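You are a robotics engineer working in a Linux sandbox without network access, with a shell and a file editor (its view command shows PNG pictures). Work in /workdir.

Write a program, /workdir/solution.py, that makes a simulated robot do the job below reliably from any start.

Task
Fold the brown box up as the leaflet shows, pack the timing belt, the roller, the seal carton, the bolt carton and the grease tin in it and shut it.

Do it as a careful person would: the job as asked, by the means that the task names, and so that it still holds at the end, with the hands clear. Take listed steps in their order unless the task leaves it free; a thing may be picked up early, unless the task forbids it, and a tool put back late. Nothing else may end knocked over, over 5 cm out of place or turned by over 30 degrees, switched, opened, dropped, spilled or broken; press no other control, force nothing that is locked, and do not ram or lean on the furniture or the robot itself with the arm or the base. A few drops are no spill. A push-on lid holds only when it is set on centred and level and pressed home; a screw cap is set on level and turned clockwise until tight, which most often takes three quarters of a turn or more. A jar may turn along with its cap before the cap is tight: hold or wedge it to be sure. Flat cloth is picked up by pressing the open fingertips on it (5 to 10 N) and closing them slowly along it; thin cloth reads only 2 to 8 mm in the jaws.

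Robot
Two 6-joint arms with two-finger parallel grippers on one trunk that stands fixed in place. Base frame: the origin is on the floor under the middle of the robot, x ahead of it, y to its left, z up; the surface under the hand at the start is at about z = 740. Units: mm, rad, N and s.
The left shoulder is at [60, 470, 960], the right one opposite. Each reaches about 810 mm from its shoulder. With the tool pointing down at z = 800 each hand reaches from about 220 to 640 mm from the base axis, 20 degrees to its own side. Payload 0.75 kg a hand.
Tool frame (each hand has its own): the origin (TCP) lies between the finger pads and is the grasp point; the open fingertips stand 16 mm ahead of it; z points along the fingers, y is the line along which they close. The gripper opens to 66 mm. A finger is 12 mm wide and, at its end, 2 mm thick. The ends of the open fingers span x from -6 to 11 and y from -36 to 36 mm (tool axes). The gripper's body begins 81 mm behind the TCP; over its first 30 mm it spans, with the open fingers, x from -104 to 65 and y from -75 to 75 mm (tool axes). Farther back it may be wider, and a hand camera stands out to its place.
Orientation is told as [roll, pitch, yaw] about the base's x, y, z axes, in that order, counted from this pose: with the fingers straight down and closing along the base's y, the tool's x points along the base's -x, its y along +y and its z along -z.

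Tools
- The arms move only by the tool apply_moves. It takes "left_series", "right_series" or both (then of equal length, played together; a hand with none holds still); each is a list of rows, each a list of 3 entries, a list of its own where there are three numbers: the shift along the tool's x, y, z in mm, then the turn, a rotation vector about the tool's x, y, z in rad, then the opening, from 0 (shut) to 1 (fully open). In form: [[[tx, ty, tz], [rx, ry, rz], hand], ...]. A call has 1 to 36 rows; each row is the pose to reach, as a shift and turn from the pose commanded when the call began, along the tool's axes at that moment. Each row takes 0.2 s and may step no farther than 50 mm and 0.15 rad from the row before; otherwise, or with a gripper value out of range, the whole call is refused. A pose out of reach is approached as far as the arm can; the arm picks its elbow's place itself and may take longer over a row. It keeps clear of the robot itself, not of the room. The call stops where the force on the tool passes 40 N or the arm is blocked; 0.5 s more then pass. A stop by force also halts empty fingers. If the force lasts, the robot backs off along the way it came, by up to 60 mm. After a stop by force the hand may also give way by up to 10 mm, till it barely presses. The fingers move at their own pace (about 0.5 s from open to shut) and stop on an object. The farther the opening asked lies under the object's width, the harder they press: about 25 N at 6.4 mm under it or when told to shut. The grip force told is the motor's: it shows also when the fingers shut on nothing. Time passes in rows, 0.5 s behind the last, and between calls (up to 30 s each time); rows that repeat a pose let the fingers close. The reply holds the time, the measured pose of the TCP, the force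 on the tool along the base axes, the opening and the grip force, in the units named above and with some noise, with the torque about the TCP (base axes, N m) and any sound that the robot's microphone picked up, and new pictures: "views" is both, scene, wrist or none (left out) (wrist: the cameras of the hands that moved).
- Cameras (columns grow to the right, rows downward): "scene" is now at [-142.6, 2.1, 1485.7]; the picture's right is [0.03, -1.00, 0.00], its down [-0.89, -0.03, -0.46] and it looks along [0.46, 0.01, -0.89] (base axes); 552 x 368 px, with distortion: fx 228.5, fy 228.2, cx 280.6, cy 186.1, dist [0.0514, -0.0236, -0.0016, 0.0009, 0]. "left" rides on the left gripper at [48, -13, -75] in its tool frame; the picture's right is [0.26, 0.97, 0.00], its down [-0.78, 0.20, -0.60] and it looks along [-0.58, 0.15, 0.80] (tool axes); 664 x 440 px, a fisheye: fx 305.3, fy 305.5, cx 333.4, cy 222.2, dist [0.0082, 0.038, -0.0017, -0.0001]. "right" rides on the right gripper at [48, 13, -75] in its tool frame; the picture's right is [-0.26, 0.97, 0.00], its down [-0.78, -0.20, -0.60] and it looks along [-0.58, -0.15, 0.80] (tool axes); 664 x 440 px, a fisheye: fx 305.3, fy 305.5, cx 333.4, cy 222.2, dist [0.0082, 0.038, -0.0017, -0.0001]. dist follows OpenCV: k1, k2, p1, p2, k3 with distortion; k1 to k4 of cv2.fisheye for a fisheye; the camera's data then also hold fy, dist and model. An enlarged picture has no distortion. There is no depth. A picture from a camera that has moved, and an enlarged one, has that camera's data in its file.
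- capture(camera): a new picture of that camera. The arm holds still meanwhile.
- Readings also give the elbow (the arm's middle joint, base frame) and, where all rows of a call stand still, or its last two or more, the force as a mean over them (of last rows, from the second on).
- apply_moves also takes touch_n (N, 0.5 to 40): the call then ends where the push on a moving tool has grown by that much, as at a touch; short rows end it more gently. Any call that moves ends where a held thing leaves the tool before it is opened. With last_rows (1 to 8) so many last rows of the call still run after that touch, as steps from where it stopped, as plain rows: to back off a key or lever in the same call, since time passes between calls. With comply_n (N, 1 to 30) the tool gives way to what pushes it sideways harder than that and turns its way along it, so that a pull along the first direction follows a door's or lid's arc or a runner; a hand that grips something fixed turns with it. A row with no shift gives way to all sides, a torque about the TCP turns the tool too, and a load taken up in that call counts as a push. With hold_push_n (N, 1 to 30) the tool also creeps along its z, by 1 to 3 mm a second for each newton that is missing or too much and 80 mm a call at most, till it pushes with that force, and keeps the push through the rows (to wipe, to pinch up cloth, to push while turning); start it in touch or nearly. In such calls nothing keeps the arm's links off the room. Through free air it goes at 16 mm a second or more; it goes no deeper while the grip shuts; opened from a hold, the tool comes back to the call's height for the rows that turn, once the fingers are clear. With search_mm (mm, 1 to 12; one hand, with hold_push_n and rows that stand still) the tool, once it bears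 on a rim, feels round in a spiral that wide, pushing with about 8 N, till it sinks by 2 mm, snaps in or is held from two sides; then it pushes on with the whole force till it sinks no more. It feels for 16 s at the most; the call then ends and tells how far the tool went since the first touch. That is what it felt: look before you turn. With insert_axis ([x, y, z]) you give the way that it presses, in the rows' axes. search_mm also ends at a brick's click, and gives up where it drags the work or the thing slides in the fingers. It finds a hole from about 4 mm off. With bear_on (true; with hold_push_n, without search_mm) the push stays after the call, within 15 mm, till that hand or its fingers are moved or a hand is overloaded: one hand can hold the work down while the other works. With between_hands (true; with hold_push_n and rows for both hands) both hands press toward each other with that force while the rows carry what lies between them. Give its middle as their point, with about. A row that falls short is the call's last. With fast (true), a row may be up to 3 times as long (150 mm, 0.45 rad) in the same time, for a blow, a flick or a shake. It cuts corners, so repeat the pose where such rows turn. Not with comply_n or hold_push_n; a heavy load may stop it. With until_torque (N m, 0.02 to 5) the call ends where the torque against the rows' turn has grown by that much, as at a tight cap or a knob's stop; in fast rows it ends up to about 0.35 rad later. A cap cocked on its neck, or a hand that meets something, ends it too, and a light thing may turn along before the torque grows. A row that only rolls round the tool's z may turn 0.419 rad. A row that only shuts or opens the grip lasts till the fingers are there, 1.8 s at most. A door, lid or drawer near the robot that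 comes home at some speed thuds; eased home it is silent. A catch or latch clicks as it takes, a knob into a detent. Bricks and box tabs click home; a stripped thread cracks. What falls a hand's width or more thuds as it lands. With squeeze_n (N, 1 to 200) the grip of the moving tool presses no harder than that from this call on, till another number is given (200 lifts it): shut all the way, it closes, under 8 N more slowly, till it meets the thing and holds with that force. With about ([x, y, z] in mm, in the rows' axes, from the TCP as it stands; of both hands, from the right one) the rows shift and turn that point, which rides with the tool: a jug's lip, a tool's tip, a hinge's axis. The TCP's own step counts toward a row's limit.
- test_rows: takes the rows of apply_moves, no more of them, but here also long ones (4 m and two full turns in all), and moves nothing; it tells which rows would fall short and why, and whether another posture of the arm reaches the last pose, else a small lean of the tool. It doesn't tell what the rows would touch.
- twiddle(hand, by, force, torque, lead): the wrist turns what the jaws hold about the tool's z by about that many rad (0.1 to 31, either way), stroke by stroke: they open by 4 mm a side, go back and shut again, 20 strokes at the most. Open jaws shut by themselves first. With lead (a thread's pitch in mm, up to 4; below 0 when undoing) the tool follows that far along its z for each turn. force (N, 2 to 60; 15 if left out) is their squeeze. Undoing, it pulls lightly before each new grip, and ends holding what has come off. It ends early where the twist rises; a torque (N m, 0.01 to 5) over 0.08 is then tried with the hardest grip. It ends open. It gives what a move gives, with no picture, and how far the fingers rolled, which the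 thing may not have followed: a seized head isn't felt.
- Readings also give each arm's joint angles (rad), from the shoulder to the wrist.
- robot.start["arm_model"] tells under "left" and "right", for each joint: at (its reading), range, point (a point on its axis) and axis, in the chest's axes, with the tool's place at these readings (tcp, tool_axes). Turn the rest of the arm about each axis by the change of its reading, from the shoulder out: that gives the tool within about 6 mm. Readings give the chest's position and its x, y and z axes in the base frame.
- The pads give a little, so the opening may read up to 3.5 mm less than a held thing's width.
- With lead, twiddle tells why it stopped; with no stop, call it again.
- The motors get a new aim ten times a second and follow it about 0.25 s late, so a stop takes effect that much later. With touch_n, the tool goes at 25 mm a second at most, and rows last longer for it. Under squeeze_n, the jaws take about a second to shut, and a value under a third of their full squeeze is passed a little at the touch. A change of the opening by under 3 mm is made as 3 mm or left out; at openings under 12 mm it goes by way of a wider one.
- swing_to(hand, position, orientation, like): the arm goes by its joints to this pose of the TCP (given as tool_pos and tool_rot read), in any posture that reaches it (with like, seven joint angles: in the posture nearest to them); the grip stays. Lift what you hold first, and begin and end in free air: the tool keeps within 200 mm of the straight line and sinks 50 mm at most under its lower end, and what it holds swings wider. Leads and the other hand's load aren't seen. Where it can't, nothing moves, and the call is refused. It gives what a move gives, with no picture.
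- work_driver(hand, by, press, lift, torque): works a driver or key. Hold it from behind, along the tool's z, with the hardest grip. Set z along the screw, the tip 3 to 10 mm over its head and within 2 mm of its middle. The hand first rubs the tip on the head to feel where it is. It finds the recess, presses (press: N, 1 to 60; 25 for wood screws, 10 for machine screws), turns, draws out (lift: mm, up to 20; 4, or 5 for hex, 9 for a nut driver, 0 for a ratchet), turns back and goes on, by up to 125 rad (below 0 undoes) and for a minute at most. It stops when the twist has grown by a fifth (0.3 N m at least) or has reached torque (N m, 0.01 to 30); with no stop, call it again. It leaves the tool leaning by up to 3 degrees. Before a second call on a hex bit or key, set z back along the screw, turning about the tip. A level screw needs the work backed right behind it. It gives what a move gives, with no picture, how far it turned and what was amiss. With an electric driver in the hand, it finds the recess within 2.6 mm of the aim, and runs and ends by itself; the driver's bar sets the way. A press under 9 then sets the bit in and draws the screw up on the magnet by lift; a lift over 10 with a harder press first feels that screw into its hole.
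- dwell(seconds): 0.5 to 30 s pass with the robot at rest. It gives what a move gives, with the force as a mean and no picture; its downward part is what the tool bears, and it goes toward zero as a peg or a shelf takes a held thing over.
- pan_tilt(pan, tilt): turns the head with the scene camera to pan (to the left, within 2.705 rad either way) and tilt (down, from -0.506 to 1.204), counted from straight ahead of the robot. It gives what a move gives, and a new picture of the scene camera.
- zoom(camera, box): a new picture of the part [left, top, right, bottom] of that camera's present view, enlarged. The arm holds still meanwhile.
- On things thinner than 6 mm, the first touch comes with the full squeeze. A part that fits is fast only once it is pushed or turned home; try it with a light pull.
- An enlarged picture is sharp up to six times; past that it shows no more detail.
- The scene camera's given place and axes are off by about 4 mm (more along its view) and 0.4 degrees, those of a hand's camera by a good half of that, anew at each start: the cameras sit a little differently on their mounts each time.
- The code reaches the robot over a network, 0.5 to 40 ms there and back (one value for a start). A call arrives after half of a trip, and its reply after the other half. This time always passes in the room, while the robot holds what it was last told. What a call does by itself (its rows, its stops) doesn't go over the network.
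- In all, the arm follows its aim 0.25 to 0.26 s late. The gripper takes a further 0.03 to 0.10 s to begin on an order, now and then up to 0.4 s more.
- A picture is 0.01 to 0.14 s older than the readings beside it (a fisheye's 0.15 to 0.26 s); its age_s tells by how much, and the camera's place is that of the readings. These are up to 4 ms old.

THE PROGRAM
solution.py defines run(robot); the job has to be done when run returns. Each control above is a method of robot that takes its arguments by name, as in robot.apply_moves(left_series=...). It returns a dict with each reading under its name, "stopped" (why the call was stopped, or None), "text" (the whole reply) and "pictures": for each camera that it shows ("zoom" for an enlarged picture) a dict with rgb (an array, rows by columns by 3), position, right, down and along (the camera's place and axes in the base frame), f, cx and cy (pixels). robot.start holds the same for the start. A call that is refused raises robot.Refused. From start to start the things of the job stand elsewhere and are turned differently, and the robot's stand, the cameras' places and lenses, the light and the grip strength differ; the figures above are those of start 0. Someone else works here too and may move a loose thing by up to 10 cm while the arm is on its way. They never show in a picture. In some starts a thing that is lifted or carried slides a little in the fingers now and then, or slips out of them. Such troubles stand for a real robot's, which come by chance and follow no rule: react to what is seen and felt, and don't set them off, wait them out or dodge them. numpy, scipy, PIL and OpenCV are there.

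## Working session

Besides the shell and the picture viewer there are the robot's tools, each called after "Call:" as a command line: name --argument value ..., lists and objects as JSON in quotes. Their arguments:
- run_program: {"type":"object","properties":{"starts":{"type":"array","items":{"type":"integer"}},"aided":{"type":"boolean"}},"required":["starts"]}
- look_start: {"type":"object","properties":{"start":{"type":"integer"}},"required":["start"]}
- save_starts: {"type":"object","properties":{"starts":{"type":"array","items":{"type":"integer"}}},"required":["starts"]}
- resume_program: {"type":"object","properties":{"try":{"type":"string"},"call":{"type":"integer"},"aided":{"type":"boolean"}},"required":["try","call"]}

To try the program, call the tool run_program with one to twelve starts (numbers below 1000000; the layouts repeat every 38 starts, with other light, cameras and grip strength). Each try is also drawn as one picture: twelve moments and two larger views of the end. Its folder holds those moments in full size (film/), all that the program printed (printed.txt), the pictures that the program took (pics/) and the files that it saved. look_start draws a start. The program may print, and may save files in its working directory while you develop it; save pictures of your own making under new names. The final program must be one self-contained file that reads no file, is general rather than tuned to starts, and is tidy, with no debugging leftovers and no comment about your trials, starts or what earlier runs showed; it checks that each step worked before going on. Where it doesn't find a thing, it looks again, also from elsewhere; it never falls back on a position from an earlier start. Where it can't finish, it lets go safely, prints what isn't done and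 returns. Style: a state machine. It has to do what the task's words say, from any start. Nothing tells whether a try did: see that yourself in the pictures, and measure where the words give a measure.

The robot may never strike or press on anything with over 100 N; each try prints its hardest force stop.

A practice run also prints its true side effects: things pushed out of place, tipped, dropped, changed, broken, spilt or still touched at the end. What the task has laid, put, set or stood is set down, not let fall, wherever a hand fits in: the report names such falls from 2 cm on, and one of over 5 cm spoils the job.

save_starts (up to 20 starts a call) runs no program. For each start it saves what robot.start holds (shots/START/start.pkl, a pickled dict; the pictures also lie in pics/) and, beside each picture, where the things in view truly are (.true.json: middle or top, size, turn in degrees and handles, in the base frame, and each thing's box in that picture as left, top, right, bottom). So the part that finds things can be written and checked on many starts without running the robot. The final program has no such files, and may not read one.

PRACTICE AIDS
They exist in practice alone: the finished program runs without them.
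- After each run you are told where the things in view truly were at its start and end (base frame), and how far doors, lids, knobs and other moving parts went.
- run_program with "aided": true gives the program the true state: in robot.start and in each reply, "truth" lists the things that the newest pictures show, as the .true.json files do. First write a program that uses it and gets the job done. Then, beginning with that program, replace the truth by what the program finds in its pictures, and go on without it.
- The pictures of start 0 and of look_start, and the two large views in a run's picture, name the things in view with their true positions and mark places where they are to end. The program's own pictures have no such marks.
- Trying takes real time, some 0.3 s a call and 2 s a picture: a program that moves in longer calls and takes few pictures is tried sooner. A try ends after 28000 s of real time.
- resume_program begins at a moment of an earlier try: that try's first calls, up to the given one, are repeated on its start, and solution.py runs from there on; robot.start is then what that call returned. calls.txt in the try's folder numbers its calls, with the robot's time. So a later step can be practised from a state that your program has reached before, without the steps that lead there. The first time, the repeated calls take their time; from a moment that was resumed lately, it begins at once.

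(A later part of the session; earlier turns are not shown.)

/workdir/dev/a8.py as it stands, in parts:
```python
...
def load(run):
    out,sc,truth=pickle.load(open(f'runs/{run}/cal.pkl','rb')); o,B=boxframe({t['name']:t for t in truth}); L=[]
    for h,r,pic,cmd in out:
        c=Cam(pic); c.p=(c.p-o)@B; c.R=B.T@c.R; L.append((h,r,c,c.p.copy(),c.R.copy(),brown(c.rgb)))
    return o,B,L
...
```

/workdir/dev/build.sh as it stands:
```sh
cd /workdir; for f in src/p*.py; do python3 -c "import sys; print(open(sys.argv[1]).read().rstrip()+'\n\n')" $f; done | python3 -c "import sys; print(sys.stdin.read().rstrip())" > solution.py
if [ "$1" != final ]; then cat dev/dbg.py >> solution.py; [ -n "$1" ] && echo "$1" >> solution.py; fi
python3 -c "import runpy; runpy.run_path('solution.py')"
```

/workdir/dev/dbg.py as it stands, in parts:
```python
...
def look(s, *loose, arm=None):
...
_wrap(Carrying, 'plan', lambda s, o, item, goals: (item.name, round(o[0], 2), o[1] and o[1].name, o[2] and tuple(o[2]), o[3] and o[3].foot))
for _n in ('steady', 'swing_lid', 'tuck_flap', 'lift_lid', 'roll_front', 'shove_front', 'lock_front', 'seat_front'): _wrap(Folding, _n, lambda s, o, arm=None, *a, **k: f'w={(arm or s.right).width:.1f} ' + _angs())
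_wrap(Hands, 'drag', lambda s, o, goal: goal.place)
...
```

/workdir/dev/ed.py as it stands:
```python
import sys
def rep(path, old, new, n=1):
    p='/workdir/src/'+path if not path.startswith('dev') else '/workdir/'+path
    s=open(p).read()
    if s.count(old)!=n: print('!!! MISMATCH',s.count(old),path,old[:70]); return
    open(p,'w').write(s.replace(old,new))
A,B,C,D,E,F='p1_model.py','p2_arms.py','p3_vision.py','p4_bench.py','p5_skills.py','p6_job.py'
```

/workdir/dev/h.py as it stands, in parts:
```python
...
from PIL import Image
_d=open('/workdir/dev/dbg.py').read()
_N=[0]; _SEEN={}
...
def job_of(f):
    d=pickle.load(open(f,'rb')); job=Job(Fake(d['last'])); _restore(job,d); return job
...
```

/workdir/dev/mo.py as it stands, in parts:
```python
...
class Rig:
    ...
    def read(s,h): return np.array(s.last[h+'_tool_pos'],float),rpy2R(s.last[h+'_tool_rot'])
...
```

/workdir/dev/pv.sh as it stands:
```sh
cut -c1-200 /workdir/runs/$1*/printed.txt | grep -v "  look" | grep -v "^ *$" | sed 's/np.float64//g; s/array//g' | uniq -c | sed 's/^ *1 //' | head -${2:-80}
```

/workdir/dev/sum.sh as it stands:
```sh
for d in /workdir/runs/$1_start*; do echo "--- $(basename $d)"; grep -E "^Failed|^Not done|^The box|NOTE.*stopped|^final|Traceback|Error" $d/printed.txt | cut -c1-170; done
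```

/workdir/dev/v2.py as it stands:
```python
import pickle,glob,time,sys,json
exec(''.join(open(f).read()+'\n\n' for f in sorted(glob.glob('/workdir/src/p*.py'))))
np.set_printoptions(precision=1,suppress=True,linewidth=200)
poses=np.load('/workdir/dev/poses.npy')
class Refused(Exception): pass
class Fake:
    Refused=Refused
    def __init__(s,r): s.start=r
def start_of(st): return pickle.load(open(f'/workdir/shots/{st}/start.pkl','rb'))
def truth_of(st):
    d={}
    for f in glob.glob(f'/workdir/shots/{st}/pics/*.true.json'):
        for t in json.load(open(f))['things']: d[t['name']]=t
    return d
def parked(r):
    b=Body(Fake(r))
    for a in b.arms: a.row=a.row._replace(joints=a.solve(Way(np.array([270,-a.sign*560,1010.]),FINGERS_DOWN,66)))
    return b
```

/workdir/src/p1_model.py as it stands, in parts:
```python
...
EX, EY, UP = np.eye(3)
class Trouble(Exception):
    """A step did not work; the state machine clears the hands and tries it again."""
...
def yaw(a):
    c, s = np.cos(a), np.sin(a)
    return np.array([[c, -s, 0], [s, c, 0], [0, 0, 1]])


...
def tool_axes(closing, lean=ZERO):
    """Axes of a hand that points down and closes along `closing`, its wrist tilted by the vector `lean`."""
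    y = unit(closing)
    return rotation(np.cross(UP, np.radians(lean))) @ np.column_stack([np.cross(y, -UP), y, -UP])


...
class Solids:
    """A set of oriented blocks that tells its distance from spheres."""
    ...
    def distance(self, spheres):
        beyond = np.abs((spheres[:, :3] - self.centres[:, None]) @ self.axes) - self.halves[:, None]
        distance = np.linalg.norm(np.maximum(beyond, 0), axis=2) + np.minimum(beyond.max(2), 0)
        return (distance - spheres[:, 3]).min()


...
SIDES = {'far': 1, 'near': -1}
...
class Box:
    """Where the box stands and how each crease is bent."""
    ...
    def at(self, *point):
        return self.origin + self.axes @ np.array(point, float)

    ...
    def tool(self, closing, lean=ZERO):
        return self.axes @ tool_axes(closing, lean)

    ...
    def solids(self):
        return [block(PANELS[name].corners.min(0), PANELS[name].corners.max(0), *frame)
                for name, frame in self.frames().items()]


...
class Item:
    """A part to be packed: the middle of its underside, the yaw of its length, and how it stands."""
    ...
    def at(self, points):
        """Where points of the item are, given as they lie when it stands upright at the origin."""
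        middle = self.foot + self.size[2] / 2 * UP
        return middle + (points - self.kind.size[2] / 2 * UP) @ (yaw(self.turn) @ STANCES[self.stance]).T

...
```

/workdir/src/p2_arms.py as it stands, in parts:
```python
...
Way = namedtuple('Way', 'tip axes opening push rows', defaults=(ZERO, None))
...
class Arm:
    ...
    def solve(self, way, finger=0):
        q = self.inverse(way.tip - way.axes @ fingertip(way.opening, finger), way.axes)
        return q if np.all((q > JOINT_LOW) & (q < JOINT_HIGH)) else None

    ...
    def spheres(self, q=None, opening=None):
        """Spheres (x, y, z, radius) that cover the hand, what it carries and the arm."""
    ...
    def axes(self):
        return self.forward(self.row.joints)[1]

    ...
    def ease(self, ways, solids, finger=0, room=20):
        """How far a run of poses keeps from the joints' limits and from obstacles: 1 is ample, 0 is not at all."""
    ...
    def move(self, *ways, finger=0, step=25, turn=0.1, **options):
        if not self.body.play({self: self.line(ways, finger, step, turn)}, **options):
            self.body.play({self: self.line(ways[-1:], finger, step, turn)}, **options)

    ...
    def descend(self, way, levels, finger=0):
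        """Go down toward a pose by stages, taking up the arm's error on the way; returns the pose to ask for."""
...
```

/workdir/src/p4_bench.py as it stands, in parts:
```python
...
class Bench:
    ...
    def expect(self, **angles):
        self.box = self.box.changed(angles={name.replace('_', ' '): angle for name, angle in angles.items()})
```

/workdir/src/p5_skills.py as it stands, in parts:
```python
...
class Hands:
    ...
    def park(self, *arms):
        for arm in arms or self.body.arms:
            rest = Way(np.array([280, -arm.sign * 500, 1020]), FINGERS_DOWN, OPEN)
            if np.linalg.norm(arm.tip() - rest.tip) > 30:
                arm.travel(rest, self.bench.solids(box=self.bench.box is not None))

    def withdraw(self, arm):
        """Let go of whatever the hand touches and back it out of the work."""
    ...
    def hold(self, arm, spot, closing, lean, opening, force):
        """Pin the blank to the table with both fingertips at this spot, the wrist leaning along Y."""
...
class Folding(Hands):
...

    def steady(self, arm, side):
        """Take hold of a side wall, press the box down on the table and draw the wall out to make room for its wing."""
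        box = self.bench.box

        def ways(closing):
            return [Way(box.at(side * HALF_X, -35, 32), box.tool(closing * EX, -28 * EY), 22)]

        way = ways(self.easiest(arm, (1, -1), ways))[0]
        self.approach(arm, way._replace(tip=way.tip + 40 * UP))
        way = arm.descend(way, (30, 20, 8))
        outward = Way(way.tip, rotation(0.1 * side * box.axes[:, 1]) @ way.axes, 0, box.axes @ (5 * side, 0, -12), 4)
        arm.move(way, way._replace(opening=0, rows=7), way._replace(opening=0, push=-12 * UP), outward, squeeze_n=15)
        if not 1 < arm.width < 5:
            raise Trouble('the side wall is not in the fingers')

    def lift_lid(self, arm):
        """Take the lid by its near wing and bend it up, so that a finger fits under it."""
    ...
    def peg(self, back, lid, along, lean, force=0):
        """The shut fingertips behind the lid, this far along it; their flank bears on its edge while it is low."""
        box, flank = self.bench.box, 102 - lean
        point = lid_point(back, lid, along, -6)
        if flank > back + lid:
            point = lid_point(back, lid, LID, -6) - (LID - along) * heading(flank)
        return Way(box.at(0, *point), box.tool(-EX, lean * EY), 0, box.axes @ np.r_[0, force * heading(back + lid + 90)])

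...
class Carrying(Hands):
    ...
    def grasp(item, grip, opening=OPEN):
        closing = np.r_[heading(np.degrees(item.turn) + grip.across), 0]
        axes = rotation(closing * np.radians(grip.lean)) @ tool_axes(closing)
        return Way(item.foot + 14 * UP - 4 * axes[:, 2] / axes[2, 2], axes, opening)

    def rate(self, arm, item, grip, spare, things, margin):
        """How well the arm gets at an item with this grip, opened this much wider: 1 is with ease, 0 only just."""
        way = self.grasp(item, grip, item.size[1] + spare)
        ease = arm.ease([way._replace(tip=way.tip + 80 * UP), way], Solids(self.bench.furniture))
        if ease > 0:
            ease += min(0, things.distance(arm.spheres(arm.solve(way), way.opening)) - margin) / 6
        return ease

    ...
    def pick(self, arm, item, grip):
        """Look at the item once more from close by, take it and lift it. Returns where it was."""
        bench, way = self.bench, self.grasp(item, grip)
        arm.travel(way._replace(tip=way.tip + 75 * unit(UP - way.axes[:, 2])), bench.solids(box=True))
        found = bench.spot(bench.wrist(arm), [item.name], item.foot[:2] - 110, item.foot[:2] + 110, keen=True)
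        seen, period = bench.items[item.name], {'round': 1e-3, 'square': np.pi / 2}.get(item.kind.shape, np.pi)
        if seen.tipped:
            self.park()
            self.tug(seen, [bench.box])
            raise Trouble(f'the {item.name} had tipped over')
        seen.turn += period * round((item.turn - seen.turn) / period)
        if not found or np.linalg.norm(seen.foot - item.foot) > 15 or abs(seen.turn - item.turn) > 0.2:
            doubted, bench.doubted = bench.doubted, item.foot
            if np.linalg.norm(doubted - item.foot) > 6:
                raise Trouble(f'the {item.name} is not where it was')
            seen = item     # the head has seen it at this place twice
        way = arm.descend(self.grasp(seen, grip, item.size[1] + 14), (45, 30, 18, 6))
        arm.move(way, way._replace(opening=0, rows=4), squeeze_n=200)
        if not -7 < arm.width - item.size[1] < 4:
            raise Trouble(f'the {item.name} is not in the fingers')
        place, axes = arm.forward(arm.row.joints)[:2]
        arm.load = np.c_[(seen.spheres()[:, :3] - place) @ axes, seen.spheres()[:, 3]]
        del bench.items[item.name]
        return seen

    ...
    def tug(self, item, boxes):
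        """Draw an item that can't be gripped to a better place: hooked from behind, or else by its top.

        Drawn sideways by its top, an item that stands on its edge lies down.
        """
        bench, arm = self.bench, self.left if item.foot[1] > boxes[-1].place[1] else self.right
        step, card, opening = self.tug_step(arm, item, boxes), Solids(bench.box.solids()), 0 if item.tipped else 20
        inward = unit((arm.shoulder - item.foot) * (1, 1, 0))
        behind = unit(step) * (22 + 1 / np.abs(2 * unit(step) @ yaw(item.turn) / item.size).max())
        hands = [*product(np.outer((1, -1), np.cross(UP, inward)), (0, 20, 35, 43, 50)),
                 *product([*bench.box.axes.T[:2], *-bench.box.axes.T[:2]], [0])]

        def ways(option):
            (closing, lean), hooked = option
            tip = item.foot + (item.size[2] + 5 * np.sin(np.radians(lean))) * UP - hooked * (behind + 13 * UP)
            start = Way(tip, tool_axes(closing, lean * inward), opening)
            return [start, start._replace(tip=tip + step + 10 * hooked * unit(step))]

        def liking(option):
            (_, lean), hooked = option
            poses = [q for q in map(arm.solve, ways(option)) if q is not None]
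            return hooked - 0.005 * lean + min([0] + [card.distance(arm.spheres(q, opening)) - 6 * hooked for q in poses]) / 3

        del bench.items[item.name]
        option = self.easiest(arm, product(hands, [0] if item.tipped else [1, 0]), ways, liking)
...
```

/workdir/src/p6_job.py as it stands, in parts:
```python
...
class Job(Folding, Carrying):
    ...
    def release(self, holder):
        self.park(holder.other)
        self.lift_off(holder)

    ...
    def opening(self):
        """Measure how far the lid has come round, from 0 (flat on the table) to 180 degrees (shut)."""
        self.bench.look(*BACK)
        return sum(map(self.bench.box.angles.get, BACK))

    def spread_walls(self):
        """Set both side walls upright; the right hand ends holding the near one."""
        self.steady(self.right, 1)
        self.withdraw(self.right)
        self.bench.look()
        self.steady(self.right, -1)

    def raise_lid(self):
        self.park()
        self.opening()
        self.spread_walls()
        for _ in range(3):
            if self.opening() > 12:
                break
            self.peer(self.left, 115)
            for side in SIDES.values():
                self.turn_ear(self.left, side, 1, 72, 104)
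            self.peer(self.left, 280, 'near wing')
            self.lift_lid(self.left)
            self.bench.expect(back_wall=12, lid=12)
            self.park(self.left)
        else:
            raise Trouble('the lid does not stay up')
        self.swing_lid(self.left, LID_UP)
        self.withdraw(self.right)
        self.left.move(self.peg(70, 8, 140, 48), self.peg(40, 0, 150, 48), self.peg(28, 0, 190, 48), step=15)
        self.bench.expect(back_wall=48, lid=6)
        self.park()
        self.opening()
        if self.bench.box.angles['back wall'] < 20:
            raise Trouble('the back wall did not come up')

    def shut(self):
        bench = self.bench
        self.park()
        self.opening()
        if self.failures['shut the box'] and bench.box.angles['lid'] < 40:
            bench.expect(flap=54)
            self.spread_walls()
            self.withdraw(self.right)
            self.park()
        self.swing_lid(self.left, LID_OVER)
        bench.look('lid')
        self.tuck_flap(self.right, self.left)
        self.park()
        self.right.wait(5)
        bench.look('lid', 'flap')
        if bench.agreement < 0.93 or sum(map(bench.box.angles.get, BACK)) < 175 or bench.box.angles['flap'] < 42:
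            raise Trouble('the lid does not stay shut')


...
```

```bash
cd /workdir && cat > /tmp/t3.py <<'EOF'
exec(open('/workdir/dev/h.py').read())
f=[f for f in sorted(glob.glob('/workdir/runs/150_start83/st_*.pkl')) if pickle.load(open(f,'rb'))['todo'][0]=='raise the lid'][0]; print(f)
job=job_of(f); b=job.bench; arm=job.right
for place in ((365,-35,0),(388,5,0)):
  for y,cl,lean in product((-20,0),(-1,1),(-20,-25,-30)):
    out=[]
    for ang in (dict(back_wall=0,lid=0),dict(back_wall=90,lid=14)):
        b.box=Box(*place,b.box.angles); b.expect(**ang); box=b.box
        way=Way(box.at(0,y,6),box.tool(cl*EX,lean*EY),30); q=arm.solve(way)
        out.append(None if q is None else (round(arm.ease([way],b.solids()),2), round(Solids(box.solids()[1:]).distance(arm.spheres(q,30)))))
    print(place,y,cl,lean,out)
EOF
python3 /tmp/t3.py | sed 's/np.float64//g'; grep -n "def turn_ear" -A26 src/p5_skills.py
```

```text
/workdir/runs/150_start83/st_1418.2_285.pkl
(365, -35, 0) -20 -1 -20 [(1.0, 6), (1.0, 6)]
(365, -35, 0) -20 -1 -25 [(1.0, 1), (1.0, 1)]
(365, -35, 0) -20 -1 -30 [(1.0, -2), (1.0, -2)]
(365, -35, 0) -20 1 -20 [(1.0, 12), (1.0, 12)]
(365, -35, 0) -20 1 -25 [(1.0, 7), (1.0, 7)]
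(365, -35, 0) -20 1 -30 [(1.0, 2), (1.0, 2)]
(365, -35, 0) 0 -1 -20 [(1.0, 6), (1.0, -11)]
(365, -35, 0) 0 -1 -25 [(1.0, -2), (1.0, -2)]
(365, -35, 0) 0 -1 -30 [(1.0, -9), (1.0, -9)]
(365, -35, 0) 0 1 -20 [(1.0, 27), (1.0, 27)]
(365, -35, 0) 0 1 -25 [(1.0, 22), (1.0, 22)]
(365, -35, 0) 0 1 -30 [(1.0, 18), (1.0, 18)]
(388, 5, 0) -20 -1 -20 [(1.0, 6), (1.0, 6)]
(388, 5, 0) -20 -1 -25 [(1.0, 1), (1.0, 1)]
(388, 5, 0) -20 -1 -30 [(1.0, -2), (1.0, -2)]
(388, 5, 0) -20 1 -20 [(1.0, 12), (1.0, 12)]
(388, 5, 0) -20 1 -25 [(1.0, 7), (1.0, 7)]
(388, 5, 0) -20 1 -30 [(1.0, 2), (1.0, 2)]
(388, 5, 0) 0 -1 -20 [(1.0, 6), (1.0, -11)]
(388, 5, 0) 0 -1 -25 [(1.0, -2), (1.0, -2)]
(388, 5, 0) 0 -1 -30 [(1.0, -9), (1.0, -9)]
(388, 5, 0) 0 1 -20 [(1.0, 27), (1.0, 27)]
(388, 5, 0) 0 1 -25 [(1.0, 22), (1.0, 22)]
(388, 5, 0) 0 1 -30 [(1.0, 18), (1.0, 18)]
252:    def turn_ear(self, arm, side, row, start, top):
253-        """Push an ear (at X = side, Y = row, each 1 or -1) in round its upright crease with one finger."""
254-        box, finger, bias, bent = self.bench.box, -side * row, np.zeros(3), start / 0.68 + 15
255-        root = box.at(side * 103, row * EAR_Y, 17)
256-
257-        def directions(angle):
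258-            c, s = heading(angle)
259-            return box.axes @ (-side * s, row * c, 0), box.axes @ (-side * c, -row * s, 0)
260-
261-        def way(angle, lean):
262-            (along, normal), (c, s) = directions(angle), heading(angle)
263-            tip = root + 45 * along - (1.5 + 4.2 * abs(s) + 2 * max(0, -c)) * normal - np.interp(angle, (40, 140), (0, 4)) * UP
264-            return Way(tip + bias, box.tool(-row * EX, row * lean * EY), OPEN, normal * 130 * spring(angle, bent) / 45)
265-
266-        def between_fingers(lean):
267-            return [way(a, lean)._replace(tip=way(a, lean).tip - side * 33 * box.axes[:, 0]) for a in (start, 60, top)]
268-
269-        lean = self.easiest(arm, (27, 35, 42, 48), between_fingers, liking=lambda lean: -0.015 * lean)
270-        beside = Way(way(start, lean).tip - 20 * directions(start)[1], way(start, lean).axes, OPEN)
271-        self.approach(arm, beside, finger)
272-        bias += beside.tip - arm.tip(finger)
273-        angle = start - 4
274-        arm.move(way(angle, lean), finger=finger)
275-        for goal in (0, 30, 70, 90, top - 38, top - 18, top - 6, top):
276-            if goal > angle:
277-                arm.move(*(way(a, lean) for a in np.linspace(angle, goal, int((goal - angle) / 9) + 2)[1:]), finger=finger)
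278-                angle, (along, normal), error = goal, directions(goal), way(goal, lean).tip - bias - arm.tip(finger)
```

```bash
cd /workdir && python3 - <<'EOF'
exec(open('/workdir/dev/ed.py').read())
rep(F, '''    def spread_walls(self):
        """Set both side walls upright; the right hand ends holding the near one."""
        self.steady(self.right, 1)
        self.withdraw(self.right)
        self.bench.look()
        self.steady(self.right, -1)

    def raise_lid(self):
        self.park()
        self.opening()
        self.spread_walls()
''', '''    def raise_lid(self):
        """Bring the back wall upright, with the lid on it. Let go, it springs half of the way back."""
        self.park()
        self.opening()
        self.hold(self.right, (0, -10), EX, -24, 30, 26)
''')
rep(F, '''        self.withdraw(self.right)
        self.left.move(self.peg(70, 8, 140, 48), self.peg(40, 0, 150, 48), self.peg(28, 0, 190, 48), step=15)
        self.bench.expect(back_wall=48, lid=6)
        self.park()
''', '''        self.left.move(self.peg(70, 8, 140, 48), self.peg(40, 0, 150, 48), self.peg(28, 0, 190, 48), step=15)
        self.bench.expect(back_wall=48, lid=6)
        self.release(self.right)
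        self.park()
''')
rep(F, '''        if self.failures['shut the box'] and bench.box.angles['lid'] < 40:
            bench.expect(flap=54)
            self.spread_walls()
            self.withdraw(self.right)
            self.park()
''', '''        if bench.box.angles['lid'] < 40:
            bench.expect(flap=min(54, bench.box.angles['flap']))
            for side in SIDES.values():
                self.spread(self.right, side)
                bench.look()
            self.park()
''')
rep(E, "def steady(self, arm, side):", "def spread(self, arm, side):")
rep(E, """            raise Trouble('the side wall is not in the fingers')
""", """            raise Trouble('the side wall is not in the fingers')
        self.withdraw(arm)
""")
rep('dev/dbg.py', "'steady'", "'spread'")
rep(E, """        hands = [*product(np.outer((1, -1), np.cross(UP, inward)), (0, 20, 35, 43, 50)),
                 *product([*bench.box.axes.T[:2], *-bench.box.axes.T[:2]], [0])]

        def ways(option):
            (closing, lean), hooked = option
            tip = item.foot + (item.size[2] + 5 * np.sin(np.radians(lean))) * UP - hooked * (behind + 13 * UP)
            start = Way(tip, tool_axes(closing, lean * inward), opening)
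""", """        hands = [(sign * np.cross(UP, toward), lean, toward) for toward in (yaw(swing) @ inward for swing in (0, -0.6, 0.6))
                 for sign in (1, -1) for lean in (0, 20, 35, 43, 50)]
        hands += [(sign * axis, 0, inward) for sign in (1, -1) for axis in bench.box.axes.T[:2]]

        def ways(option):
            (closing, lean, toward), hooked = option
            tip = item.foot + (item.size[2] + 5 * np.sin(np.radians(lean))) * UP - hooked * (behind + 13 * UP)
            start = Way(tip, tool_axes(closing, lean * toward), opening)
""")
rep(E, """            (_, lean), hooked = option
            poses = [q for q in map(arm.solve, ways(option)) if q is not None]
            return hooked - 0.005 * lean + min([0] + [card.distance(arm.spheres(q, opening)) - 6 * hooked for q in poses]) / 3
""", """            (_, lean, toward), hooked = option
            poses = [q for q in map(arm.solve, ways(option)) if q is not None]
            crowding = min([0] + [card.distance(arm.spheres(q, opening)) - 6 * hooked for q in poses]) / 3
            return hooked - 0.005 * lean + toward @ inward - 1 + crowding
""")
rep(E, """    def rate(self, arm, item, grip, spare, things, margin):
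        \"\"\"How well the arm gets at an item with this grip, opened this much wider: 1 is with ease, 0 only just.\"\"\"
        way = self.grasp(item, grip, item.size[1] + spare)
        ease = arm.ease([way._replace(tip=way.tip + 80 * UP), way], Solids(self.bench.furniture))
""", """    def reach(self, arm, way):
        return arm.ease([way._replace(tip=way.tip + 80 * UP), way], Solids(self.bench.furniture))

    def rate(self, arm, item, grip, spare, things, margin):
        \"\"\"How well the arm gets at an item with this grip, opened this much wider: 1 is with ease, 0 only just.\"\"\"
        way = self.grasp(item, grip, item.size[1] + spare)
        ease = self.reach(arm, way)
""")
rep(E, """        if seen.tipped:
            self.park()
            self.tug(seen, [bench.box])
            raise Trouble(f'the {item.name} had tipped over')
        seen.turn += period * round((item.turn - seen.turn) / period)
        if not found or np.linalg.norm(seen.foot - item.foot) > 15 or abs(seen.turn - item.turn) > 0.2:
            doubted, bench.doubted = bench.doubted, item.foot
            if np.linalg.norm(doubted - item.foot) > 6:
                raise Trouble(f'the {item.name} is not where it was')
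            seen = item     # the head has seen it at this place twice
        way = arm.descend(self.grasp(seen, grip, item.size[1] + 14), (45, 30, 18, 6))
""", """        if not seen.tipped:
            seen.turn += period * round((item.turn - seen.turn) / period)
            if not found or np.linalg.norm(seen.foot - item.foot) > 15 or abs(seen.turn - item.turn) > 0.2:
                doubted, bench.doubted = bench.doubted, item.foot
                if np.linalg.norm(doubted - item.foot) > 6:
                    raise Trouble(f'the {item.name} is not where it was')
                seen = bench.items[item.name] = item     # the head has seen it at this place twice
        way = self.grasp(seen, grip, item.size[1] + 14)
        if seen.tipped or self.reach(arm, way) < -1:
            self.park()
            self.tug(seen, [bench.box])
            raise Trouble(f'the {item.name} ' + ('had tipped over' if seen.tipped else 'lay out of reach'))
        way = arm.descend(way, (45, 30, 18, 6))
""")
EOF
grep -n "^SIDES" src/*.py; sh dev/build.sh "MAX_FAIL=12"; cat > /tmp/t4.py <<'EOF'
exec(open('/workdir/dev/h.py').read())
job = job_of('/workdir/runs/150_start86/st_1535.0_280.pkl'); b = job.bench; arm = job.right
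def fake(arm, way, *a, **k): print('approach', way.tip, way.axes[:,2].round(2), way.axes[:,1].round(2)); raise Trouble('x')
job.approach = fake
for foot, t in (((669,-424.7),-76),((690,-400),-90),((700,-450),90),((690,-500),-60)):
    item = b.items['timing belt'] = Item('timing belt', np.array([*foot,740.]), np.radians(t))
    try: job.tug(item,[b.box])
    except Trouble as e: print(e)
EOF
python3 /tmp/t4.py
```

```text
src/p1_model.py:144:SIDES = {'far': 1, 'near': -1}
approach [ 707.4 -402.5  801.4] [ 0.5  0.4 -0.7] [ 0.6 -0.8 -0. ]
x
approach [ 730.6 -376.6  801.4] [ 0.5  0.4 -0.7] [ 0.7 -0.8  0. ]
x
approach [ 743.5 -450.   800.9] [ 0.6  0.  -0.8] [-0.  1.  0.]
x
approach [ 736.8 -500.   800.9] [ 0.6 -0.  -0.8] [ 0.1  1.  -0. ]
x
```

Call:
run_program --starts '[83,84,86,87,90,91]' --aided true

```text
start 83: the program ran to its end; ended at 1742 s after 972 calls; force stops 0; side effects: none; picture: runs/151_start83/film.png
truly, at the start (base frame, mm): brown box middle [349.0, -81.0, 741.0], turned 11.0 degrees; timing belt middle [383.0, -401.0, 753.0], turned 156.0 degrees; brown box inside top [348.0, -79.0, 743.0], turned 11.0 degrees; roller middle [521.0, -365.0, 753.0], turned -140.0 degrees; seal carton middle [497.0, 331.0, 751.0], turned 178.0 degrees; bolt carton middle [639.0, 281.0, 752.0], turned -27.0 degrees; grease tin middle [379.0, 334.0, 752.0], turned 161.0 degrees; brown box right lid wing middle [419.0, 166.0, 741.0], turned to 0.0 degrees (shut 90.0, open 0.0); brown box lid middle [306.0, 141.0, 741.0], turned to 0.0 degrees (shut 90.0, open 0.0); brown box lid flap middle [286.0, 246.0, 741.0], turned to 0.0 degrees (shut 90.0, open 0.0); brown box front wall middle [370.0, -195.0, 741.0], turned to -0.0 degrees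 (shut 90.0, open 0.0); brown box wall top middle [375.0, -222.0, 741.0], turned to -0.0 degrees (shut 90.0, open 0.0); brown box left front ear middle [247.0, -220.0, 741.0], turned to -0.0 degrees (shut 90.0, open 0.0); brown box right back ear middle [450.0, 56.0, 741.0], turned to 0.0 degrees (shut 90.0, open 0.0); brown box left side middle [225.0, -105.0, 741.0], turned to 0.0 degrees (shut 90.0, open 0.0); brown box back wall middle [327.0, 33.0, 741.0], turned to -0.0 degrees (shut 90.0, open 0.0)
truly, at the end (base frame, mm): brown box middle [382.0, -27.0, 741.0], turned -1.0 degrees; brown box inside top [382.0, -26.0, 743.0], turned -1.0 degrees; grease tin middle [444.0, 12.0, 755.0], turned -19.0 degrees; vice jaw middle [183.0, -780.0, 950.0], slid to -0.0 (shut 0.0, open 80.0); vice screw bar middle [108.0, -780.0, 926.0], turned to -0.0 degrees (shut 0.0, open 200.0); scrap tray middle [425.0, 710.0, 753.0], turned -90.0 degrees
truly, parts that move: brown box right lid wing turns from 90 (shut) to 0 (open) degrees: 0 at the start, 0 to 161.6 on the way, 88.9 at the end; brown box lid turns from 90 (shut) to 0 (open) degrees: 0 at the start, -0.4 to 92.9 on the way, 92.9 at the end; brown box lid flap turns from 90 (shut) to 0 (open) degrees: 0 at the start, 0 to 109.5 on the way, 86.7 at the end; brown box front wall turns from 90 (shut) to 0 (open) degrees: -0 at the start, -0.2 to 90.8 on the way, 89.4 at the end; brown box wall top turns from 90 (shut) to 0 (open) degrees: -0 at the start, -0 to 98.6 on the way, 94.2 at the end; brown box left front ear turns from 90 (shut) to 0 (open) degrees: -0 at the start, -70.4 to 144 on the way, 89.6 at the end; brown box right back ear turns from 90 (shut) to 0 (open) degrees: 0 at the start, -35.6 to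 148.6 on the way, 89.4 at the end; brown box left side turns from 90 (shut) to 0 (open) degrees: 0 at the start, 0 to 158.7 on the way, 89.7 at the end

start 84: the program ran to its end; ended at 1906 s after 1000 calls; force stops 1, the hardest at 40 N; side effects: none; picture: runs/151_start84/film.png
truly, at the start (base frame, mm): brown box middle [440.0, -31.0, 741.0], turned 21.0 degrees; timing belt middle [650.0, -291.0, 753.0], turned 123.0 degrees; brown box inside top [439.0, -29.0, 743.0], turned 21.0 degrees; roller middle [338.0, -337.0, 753.0], turned 136.0 degrees; seal carton middle [572.0, 373.0, 751.0], turned -51.0 degrees; bolt carton middle [411.0, 435.0, 752.0], turned -66.0 degrees; grease tin middle [702.0, 471.0, 752.0], turned 134.0 degrees; brown box left side middle [322.0, -75.0, 741.0], turned to 0.0 degrees (shut 90.0, open 0.0); brown box left back ear middle [282.0, 33.0, 741.0], turned to 0.0 degrees (shut 90.0, open 0.0); brown box left front ear middle [364.0, -185.0, 741.0], turned to -0.0 degrees (shut 90.0, open 0.0); brown box back wall middle [399.0, 78.0, 741.0], turned to -0.0 degrees (shut 90.0, open 0.0); brown box left lid wing middle [251.0, 143.0, 741.0], turned to 0.0 degrees (shut 90.0, open 0.0); brown box lid middle [360.0, 181.0, 741.0], turned to 0.0 degrees (shut 90.0, open 0.0); brown box front wall middle [481.0, -139.0, 741.0], turned to -0.0 degrees (shut 90.0, open 0.0); brown box wall top middle [490.0, -165.0, 741.0], turned to -0.0 degrees (shut 90.0, open 0.0); brown box lid flap middle [323.0, 280.0, 741.0], turned to 0.0 degrees (shut 90.0, open 0.0)
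truly, at the end (base frame, mm): brown box middle [383.0, -19.0, 741.0], turned 0.0 degrees; brown box inside top [383.0, -17.0, 743.0], turned 0.0 degrees; grease tin middle [439.0, 22.0, 755.0], turned 134.0 degrees; vice jaw middle [283.0, -680.0, 950.0], slid to -0.0 (shut 0.0, open 80.0); vice screw bar middle [208.0, -680.0, 926.0], turned to -0.0 degrees (shut 0.0, open 200.0)
truly, parts that move: brown box left side turns from 90 (shut) to 0 (open) degrees: 0 at the start, 0 to 157.8 on the way, 89.6 at the end; brown box left back ear turns from 90 (shut) to 0 (open) degrees: 0 at the start, -69.2 to 156 on the way, 89.4 at the end; brown box left front ear turns from 90 (shut) to 0 (open) degrees: -0 at the start, -69.2 to 147.8 on the way, 89.6 at the end; brown box back wall turns from 90 (shut) to 0 (open) degrees: -0 at the start, -0.2 to 90.5 on the way, 87.4 at the end; brown box left lid wing turns from 90 (shut) to 0 (open) degrees: 0 at the start, 0 to 159.8 on the way, 90 at the end; brown box lid turns from 90 (shut) to 0 (open) degrees: 0 at the start, -1.2 to 92.9 on the way, 92.9 at the end; brown box front wall turns from 90 (shut) to 0 (open) degrees: -0 at the start, -0.2 to 90.6 on the way, 89.4 at the end; brown box wall top turns from 90 (shut) to 0 (open) degrees: -0 at the start, -0 to 97.5 on the way, 93.7 at the end

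start 86: the program ran to its end; ended at 1722 s after 930 calls; force stops 0; side effects: none; picture: runs/151_start86/film.png
truly, at the start (base frame, mm): brown box middle [361.0, -129.0, 741.0], turned -1.0 degrees; timing belt middle [648.0, -448.0, 753.0], turned -67.0 degrees; brown box inside top [361.0, -127.0, 743.0], turned -1.0 degrees; roller middle [395.0, -496.0, 753.0], turned -18.0 degrees; seal carton middle [543.0, 185.0, 751.0], turned -55.0 degrees; bolt carton middle [401.0, 294.0, 752.0], turned -42.0 degrees; grease tin middle [700.0, 180.0, 752.0], turned 137.0 degrees; brown box lid middle [366.0, 97.0, 741.0], turned to 0.0 degrees (shut 90.0, open 0.0); brown box back wall middle [364.0, -13.0, 741.0], turned to -0.0 degrees (shut 90.0, open 0.0); brown box front wall middle [358.0, -245.0, 741.0], turned to -0.0 degrees (shut 90.0, open 0.0); brown box wall top middle [357.0, -272.0, 741.0], turned to -0.0 degrees (shut 90.0, open 0.0); brown box left lid wing middle [251.0, 103.0, 741.0], turned to 0.0 degrees (shut 90.0, open 0.0); brown box right front ear middle [483.0, -249.0, 741.0], turned to -0.0 degrees (shut 90.0, open 0.0); brown box inner wall middle [357.0, -299.0, 741.0], turned to 0.0 degrees (shut 90.0, open 0.0); brown box left back ear middle [238.0, -11.0, 741.0], turned to 0.0 degrees (shut 90.0, open 0.0); brown box right lid wing middle [482.0, 98.0, 741.0], turned to 0.0 degrees (shut 90.0, open 0.0)
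truly, at the end (base frame, mm): brown box middle [375.0, -19.0, 741.0], turned -2.0 degrees; brown box inside top [376.0, -17.0, 743.0], turned -2.0 degrees; grease tin middle [438.0, 18.0, 755.0], turned 166.0 degrees; scrap tray middle [425.0, 610.0, 753.0], turned -90.0 degrees; vice jaw middle [183.0, -880.0, 950.0], slid to -0.0 (shut 0.0, open 80.0)
truly, parts that move: brown box lid turns from 90 (shut) to 0 (open) degrees: 0 at the start, -1.1 to 93 on the way, 93 at the end; brown box back wall turns from 90 (shut) to 0 (open) degrees: -0 at the start, -0.2 to 90.5 on the way, 87.3 at the end; brown box front wall turns from 90 (shut) to 0 (open) degrees: -0 at the start, -0.2 to 90.6 on the way, 89.4 at the end; brown box wall top turns from 90 (shut) to 0 (open) degrees: -0 at the start, -0 to 97.4 on the way, 93.4 at the end; brown box left lid wing turns from 90 (shut) to 0 (open) degrees: 0 at the start, 0 to 159.4 on the way, 89.2 at the end; brown box right front ear turns from 90 (shut) to 0 (open) degrees: -0 at the start, -76.4 to 145.6 on the way, 89.6 at the end; brown box inner wall turns from 90 (shut) to 0 (open) degrees: 0 at the start, 0 to 109.7 on the way, 85.7 at the end; brown box left back ear turns from 90 (shut) to 0 (open) degrees: 0 at the start, -71.9 to 156.7 on the way, 89.4 at the end

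start 87: the program ran to its end; ended at 1804 s after 965 calls; force stops 0; side effects: none; picture: runs/151_start87/film.png
truly, at the start (base frame, mm): brown box middle [477.0, -79.0, 741.0], turned 27.0 degrees; timing belt middle [700.0, -286.0, 753.0], turned 37.0 degrees; brown box inside top [476.0, -78.0, 743.0], turned 27.0 degrees; roller middle [428.0, -304.0, 753.0], turned 153.0 degrees; seal carton middle [526.0, 370.0, 751.0], turned -70.0 degrees; bolt carton middle [550.0, 467.0, 752.0], turned -25.0 degrees; grease tin middle [599.0, 282.0, 752.0], turned 30.0 degrees; brown box lid middle [375.0, 123.0, 741.0], turned to 0.0 degrees (shut 90.0, open 0.0); brown box lid flap middle [327.0, 217.0, 741.0], turned to 0.0 degrees (shut 90.0, open 0.0); brown box right lid wing middle [476.0, 178.0, 741.0], turned to 0.0 degrees (shut 90.0, open 0.0); brown box left side middle [365.0, -136.0, 741.0], turned to 0.0 degrees (shut 90.0, open 0.0); brown box left lid wing middle [270.0, 73.0, 741.0], turned to 0.0 degrees (shut 90.0, open 0.0); brown box left back ear middle [313.0, -33.0, 741.0], turned to 0.0 degrees (shut 90.0, open 0.0); brown box back wall middle [425.0, 24.0, 741.0], turned to -0.0 degrees (shut 90.0, open 0.0); brown box right back ear middle [537.0, 80.0, 741.0], turned to 0.0 degrees (shut 90.0, open 0.0); brown box left front ear middle [419.0, -241.0, 741.0], turned to -0.0 degrees (shut 90.0, open 0.0)
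truly, at the end (base frame, mm): brown box middle [379.0, -28.0, 741.0], turned -1.0 degrees; brown box inside top [379.0, -26.0, 743.0], turned -1.0 degrees; grease tin middle [441.0, 8.0, 755.0], turned -150.0 degrees; vice jaw middle [283.0, -730.0, 950.0], slid to -0.0 (shut 0.0, open 80.0); vice screw bar middle [208.0, -730.0, 926.0], turned to -0.0 degrees (shut 0.0, open 200.0)
truly, parts that move: brown box lid turns from 90 (shut) to 0 (open) degrees: 0 at the start, -0.3 to 92.9 on the way, 92.9 at the end; brown box lid flap turns from 90 (shut) to 0 (open) degrees: 0 at the start, 0 to 108.8 on the way, 86.7 at the end; brown box right lid wing turns from 90 (shut) to 0 (open) degrees: 0 at the start, 0 to 162.6 on the way, 87.8 at the end; brown box left side turns from 90 (shut) to 0 (open) degrees: 0 at the start, 0 to 157.4 on the way, 89.6 at the end; brown box left lid wing turns from 90 (shut) to 0 (open) degrees: 0 at the start, 0 to 160.8 on the way, 90.1 at the end; brown box left back ear turns from 90 (shut) to 0 (open) degrees: 0 at the start, -68.1 to 157.7 on the way, 89.4 at the end; brown box back wall turns from 90 (shut) to 0 (open) degrees: -0 at the start, -0.2 to 90.5 on the way, 87.3 at the end; brown box right back ear turns from 90 (shut) to 0 (open) degrees: 0 at the start, -76.6 to 158.2 on the way, 89.4 at the end

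start 90: the program ran to its end; ended at 1729 s after 945 calls; force stops 0; side effects: none; picture: runs/151_start90/film.png
truly, at the start (base frame, mm): brown box middle [396.0, -116.0, 741.0], turned -1.0 degrees; timing belt middle [501.0, -495.0, 753.0], turned 5.0 degrees; brown box inside top [396.0, -114.0, 743.0], turned -1.0 degrees; roller middle [660.0, -323.0, 753.0], turned -17.0 degrees; seal carton middle [349.0, 329.0, 751.0], turned 73.0 degrees; bolt carton middle [726.0, 268.0, 752.0], turned 86.0 degrees; grease tin middle [540.0, 298.0, 752.0], turned -76.0 degrees; brown box front wall middle [393.0, -231.0, 741.0], turned to -0.0 degrees (shut 90.0, open 0.0); brown box wall top middle [392.0, -259.0, 741.0], turned to -0.0 degrees (shut 90.0, open 0.0); brown box inner wall middle [391.0, -286.0, 741.0], turned to 0.0 degrees (shut 90.0, open 0.0); brown box left front ear middle [267.0, -230.0, 741.0], turned to -0.0 degrees (shut 90.0, open 0.0); brown box left lid wing middle [286.0, 117.0, 741.0], turned to 0.0 degrees (shut 90.0, open 0.0); brown box lid middle [401.0, 111.0, 741.0], turned to 0.0 degrees (shut 90.0, open 0.0); brown box left side middle [270.0, -112.0, 741.0], turned to 0.0 degrees (shut 90.0, open 0.0); brown box left back ear middle [273.0, 3.0, 741.0], turned to 0.0 degrees (shut 90.0, open 0.0); brown box back wall middle [399.0, 0.0, 741.0], turned to -0.0 degrees (shut 90.0, open 0.0)
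truly, at the end (base frame, mm): brown box middle [383.0, -19.0, 741.0], turned 1.0 degrees; brown box inside top [383.0, -17.0, 743.0], turned 1.0 degrees; grease tin middle [444.0, 22.0, 755.0], turned 103.0 degrees; vice jaw middle [233.0, -830.0, 950.0], slid to -0.0 (shut 0.0, open 80.0); vice screw bar middle [158.0, -830.0, 926.0], turned to -0.0 degrees (shut 0.0, open 200.0); scrap tray middle [475.0, 660.0, 753.0], turned -90.0 degrees
truly, parts that move: brown box front wall turns from 90 (shut) to 0 (open) degrees: -0 at the start, -0.2 to 90.6 on the way, 89.4 at the end; brown box wall top turns from 90 (shut) to 0 (open) degrees: -0 at the start, -0 to 97.5 on the way, 94 at the end; brown box inner wall turns from 90 (shut) to 0 (open) degrees: 0 at the start, 0 to 109.7 on the way, 85.1 at the end; brown box left front ear turns from 90 (shut) to 0 (open) degrees: -0 at the start, -74.6 to 147.4 on the way, 89.6 at the end; brown box left lid wing turns from 90 (shut) to 0 (open) degrees: 0 at the start, 0 to 162 on the way, 89.6 at the end; brown box lid turns from 90 (shut) to 0 (open) degrees: 0 at the start, -0.4 to 92.8 on the way, 92.8 at the end; brown box left side turns from 90 (shut) to 0 (open) degrees: 0 at the start, 0 to 159.7 on the way, 89.7 at the end; brown box left back ear turns from 90 (shut) to 0 (open) degrees: 0 at the start, -74.6 to 160.2 on the way, 89.4 at the end

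start 91: the program ran to its end; ended at 1819 s after 985 calls; force stops 0; side effects: none; picture: runs/151_start91/film.png
truly, at the start (base frame, mm): brown box middle [411.0, -88.0, 741.0], turned -11.0 degrees; timing belt middle [704.0, -333.0, 753.0], turned 121.0 degrees; brown box inside top [412.0, -86.0, 743.0], turned -11.0 degrees; roller middle [508.0, -453.0, 753.0], turned 67.0 degrees; seal carton middle [339.0, 365.0, 751.0], turned 151.0 degrees; bolt carton middle [516.0, 348.0, 752.0], turned 82.0 degrees; grease tin middle [727.0, 370.0, 752.0], turned -102.0 degrees; brown box front wall middle [388.0, -201.0, 741.0], turned to -0.0 degrees (shut 90.0, open 0.0); brown box wall top middle [383.0, -228.0, 741.0], turned to -0.0 degrees (shut 90.0, open 0.0); brown box inner wall middle [378.0, -254.0, 741.0], turned to 0.0 degrees (shut 90.0, open 0.0); brown box left side middle [288.0, -63.0, 741.0], turned to 0.0 degrees (shut 90.0, open 0.0); brown box left front ear middle [265.0, -178.0, 741.0], turned to -0.0 degrees (shut 90.0, open 0.0); brown box right side middle [534.0, -113.0, 741.0], turned to 0.0 degrees (shut 90.0, open 0.0); brown box right front ear middle [511.0, -228.0, 741.0], turned to -0.0 degrees (shut 90.0, open 0.0); brown box back wall middle [434.0, 26.0, 741.0], turned to -0.0 degrees (shut 90.0, open 0.0); brown box left back ear middle [311.0, 50.0, 741.0], turned to 0.0 degrees (shut 90.0, open 0.0)
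truly, at the end (base frame, mm): brown box middle [375.0, -25.0, 741.0], turned -1.0 degrees; brown box inside top [375.0, -23.0, 743.0], turned -1.0 degrees; grease tin middle [434.0, 14.0, 755.0], turned -102.0 degrees; vice jaw middle [283.0, -780.0, 950.0], slid to -0.0 (shut 0.0, open 80.0); vice screw bar middle [208.0, -780.0, 926.0], turned to -0.0 degrees (shut 0.0, open 200.0); scrap tray middle [525.0, 710.0, 753.0], turned -90.0 degrees
truly, parts that move: brown box front wall turns from 90 (shut) to 0 (open) degrees: -0 at the start, -0.2 to 90.6 on the way, 89.4 at the end; brown box wall top turns from 90 (shut) to 0 (open) degrees: -0 at the start, -0 to 98.2 on the way, 93.9 at the end; brown box inner wall turns from 90 (shut) to 0 (open) degrees: 0 at the start, -0.4 to 109.7 on the way, 85.2 at the end; brown box left side turns from 90 (shut) to 0 (open) degrees: 0 at the start, 0 to 158.3 on the way, 89.7 at the end; brown box left front ear turns from 90 (shut) to 0 (open) degrees: -0 at the start, -69 to 148 on the way, 89.6 at the end; brown box right side turns from 90 (shut) to 0 (open) degrees: 0 at the start, 0 to 160.5 on the way, 89.7 at the end; brown box right front ear turns from 90 (shut) to 0 (open) degrees: -0 at the start, -76.9 to 146.5 on the way, 89.6 at the end; brown box back wall turns from 90 (shut) to 0 (open) degrees: -0 at the start, -0.2 to 90.5 on the way, 87.4 at the end
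```

```bash
cd /workdir; sh dev/sum.sh 151 | grep -v "^final"; awk '/== raise the lid/,0' runs/151_start83/printed.txt | grep -E "^==|swing|lift_lid|spread|tuck|look" | sed -n '1,12p;24,40p' | cut -c1-170; for s in 84 86 87 90 91; do grep -E "swing_lid|spread" runs/151_start$s/printed.txt | cut -c1-130; done
```

```text
--- 151_start83
   NOTE[558] stopped in row 12 (left hand): the held thing left the tool pinch:1352 raise_flap:1413 wing:2096
The box is folded, packed and shut.
--- 151_start84
   NOTE[193] stopped in row 3 (right hand): the force on the tool passed its limit at 40 N pinch:1344 raise_flap:1415 side:2026
Failed to raise the near side: a move was stopped: stopped in row 3 (right hand): the force on the tool passed its limit at 40 N (the readings are from after the stop); t
   NOTE[896] stopped in row 3 (left hand): the held thing left the tool shift:527 carry:1795 pack:2125
Failed to pack the bolt carton: a part slipped out of the fingers.
The box is folded, packed and shut.
--- 151_start86
   NOTE[504] stopped in row 11 (left hand): the held thing left the tool pinch:1352 raise_flap:1413 wing:2096
   NOTE[505] stopped in row 1 (left hand): the held thing left the tool halted:627 pinch:1352 raise_flap:1413
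The box is folded, packed and shut.
--- 151_start87
The box is folded, packed and shut.
--- 151_start90
The box is folded, packed and shut.
--- 151_start91
   NOTE[377] stopped in row 8 (right hand): the held thing left the tool pinch:1352 inner_wall:2052
Failed to pack the seal carton: the seal carton is not in the fingers.
The box is folded, packed and shut.
== raise the lid @call 750 t=1369
  look63[751] s q=0.99 at [380.3 -20.4   0.2] err [-8.5 12.   4.2] bw=0/-0 l=-0/-0
  look64[756] s q=0.98 at [380.5 -20.3   0.2] err [-8.5 11.9  4.2] bw=0/-0 l=-1/-0
  look65[759] l q=0.99 at [380.6 -20.2   0.2] err [-3.   4.6  0.4]
  look66[785] l q=0.98 at [380.9 -19.8   0.2] err [-3.3  4.4  0.2] nw=89/91
  lift_lid[792] w=26.2 fw=89 wt=94 iw=85 fs=90 ffe=90 fbe=83 ns=90 nfe=90 nbe=88
  look67[794] s q=0.98 at [381.1 -19.4   0.2] err [-3.1  4.6  0.2] bw=17/0 l=5/-0
  swing_lid[802] w=0.0 fw=89 wt=94 iw=85 l=21 flap=54 fs=90 ffe=90 ns=90 nfe=90
  look68[807] s q=0.98 at [381.6 -19.    0.1] err [-3.   4.4  0.4] bw=36/36 l=7/8
== pack the timing belt @call 808 t=1478
  look69[809] s q=0.99 at [381.5 -19.    0.1] err [-3.1  4.4  0.4]
  look70[828] s q=0.98 at [381.4 -18.9   0.1] err [-3.2  4.5  0.4]
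  look78[918] s q=0.99 at [381.6 -19.    0.1] err [-3.   4.6  0.4]
== shut the box @call 920 t=1646
  look79[921] s q=0.99 at [381.6 -19.    0.2] err [-3.   4.6  0.5] bw=36/36 l=7/8
  spread[927] w=14.9 fw=89 wt=94 iw=85 bw=35 fs=90 ffe=90 fbe=85 nfe=90
  look80[928] s q=0.98 at [385.7 -20.9   0.4] err [-2.3  4.1  0.8]
  spread[934] w=14.7 fw=89 wt=94 iw=85 bw=34 fs=90 ffe=90 ns=90 nfe=90 nbe=88
  look81[935] s q=0.98 at [379.4 -21.8  -0.7] err [-3.2  5.   0.4]
  swing_lid[947] w=0.0 bw=90 l=65 flap=54 fs=90 fbe=90 fwg=89 ns=90 nbe=90 nw=89
  look82[948] s q=0.96 at [379.6 -22.2  -0.7] err [-3.   4.4  0.2] l=65/65 fbe=84/90
  tuck_flap[968] w=48.0 fw=89 wt=94 iw=85 bw=87 l=93 flap=87 ffe=90 fbe=89 nbe=89
  look83[972] s q=0.97 at [379.3 -22.8  -0.7] err [-3.1  4.4  0.3] l=92/93 flap=88/87 fbe=83/89
  swing_lid[796] w=0.0 fw=89 wt=94 iw=85 l=9 flap=52 fs=90 ffe=90 ns=90 nfe=90
  spread[955] w=14.8 fw=89 wt=94 iw=85 bw=38 fs=90 ffe=90 fbe=89 ns=90 nfe=90
  spread[962] w=14.8 fw=89 wt=94 iw=85 bw=37 fs=90 ffe=90 ns=90 nfe=90 nbe=88
  swing_lid[975] w=0.0 bw=90 l=66 flap=51 fs=90 fbe=90 fwg=88 ns=90 nbe=90 nw=90
  swing_lid[761] w=0.0 fw=89 wt=94 iw=86 l=11 flap=53 fs=90 ffe=90 ns=90 nfe=90
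  spread[885] w=14.7 fw=89 wt=94 iw=86 bw=38 fs=90 ffe=90 fbe=88 nfe=90
  spread[892] w=14.7 fw=89 wt=94 iw=86 bw=38 fs=90 ffe=90 ns=90 nfe=90 nbe=89
  swing_lid[905] w=0.0 bw=90 l=66 flap=52 fs=90 fbe=90 fwg=88 ns=90 nbe=90 nw=89
  swing_lid[797] w=0.0 fw=89 wt=94 iw=85 l=12 flap=51 fs=90 ffe=90 ns=90 nfe=90
  spread[920] w=14.8 fw=89 wt=94 iw=85 bw=38 fs=90 ffe=90 fbe=88 ns=90 nfe=90
  spread[927] w=14.8 fw=89 wt=94 iw=85 bw=38 fs=90 ffe=90 ns=90 nfe=90 nbe=89
  swing_lid[940] w=0.0 bw=90 l=66 flap=51 fs=90 fbe=90 fwg=88 ns=90 nbe=90 nw=90
  swing_lid[759] w=0.0 fw=89 wt=94 iw=85 l=22 flap=52 fs=90 ffe=90 ns=90 nfe=90
  spread[900] w=14.8 fw=89 wt=94 iw=85 bw=35 fs=90 ffe=90 fbe=89 nfe=90
  spread[907] w=14.7 fw=89 wt=94 iw=85 bw=34 fs=90 ffe=90 ns=90 nfe=90 nbe=90
  swing_lid[920] w=0.0 bw=90 l=66 flap=52 fs=90 fbe=90 fwg=91 ns=90 nbe=90 nw=90
  swing_lid[794] w=0.0 fw=89 wt=94 iw=85 l=15 flap=53 fs=90 ffe=90 ns=90 nfe=90
  spread[940] w=14.9 fw=89 wt=94 iw=85 bw=37 fs=90 ffe=90 fbe=88 ns=90 nfe=90
  spread[947] w=14.9 fw=89 wt=94 iw=85 bw=36 fs=90 ffe=90 ns=90 nfe=90 nbe=88
  swing_lid[960] w=0.0 bw=90 l=67 flap=53 fs=90 fbe=90 fwg=91 ns=90 nbe=90 nw=90
```

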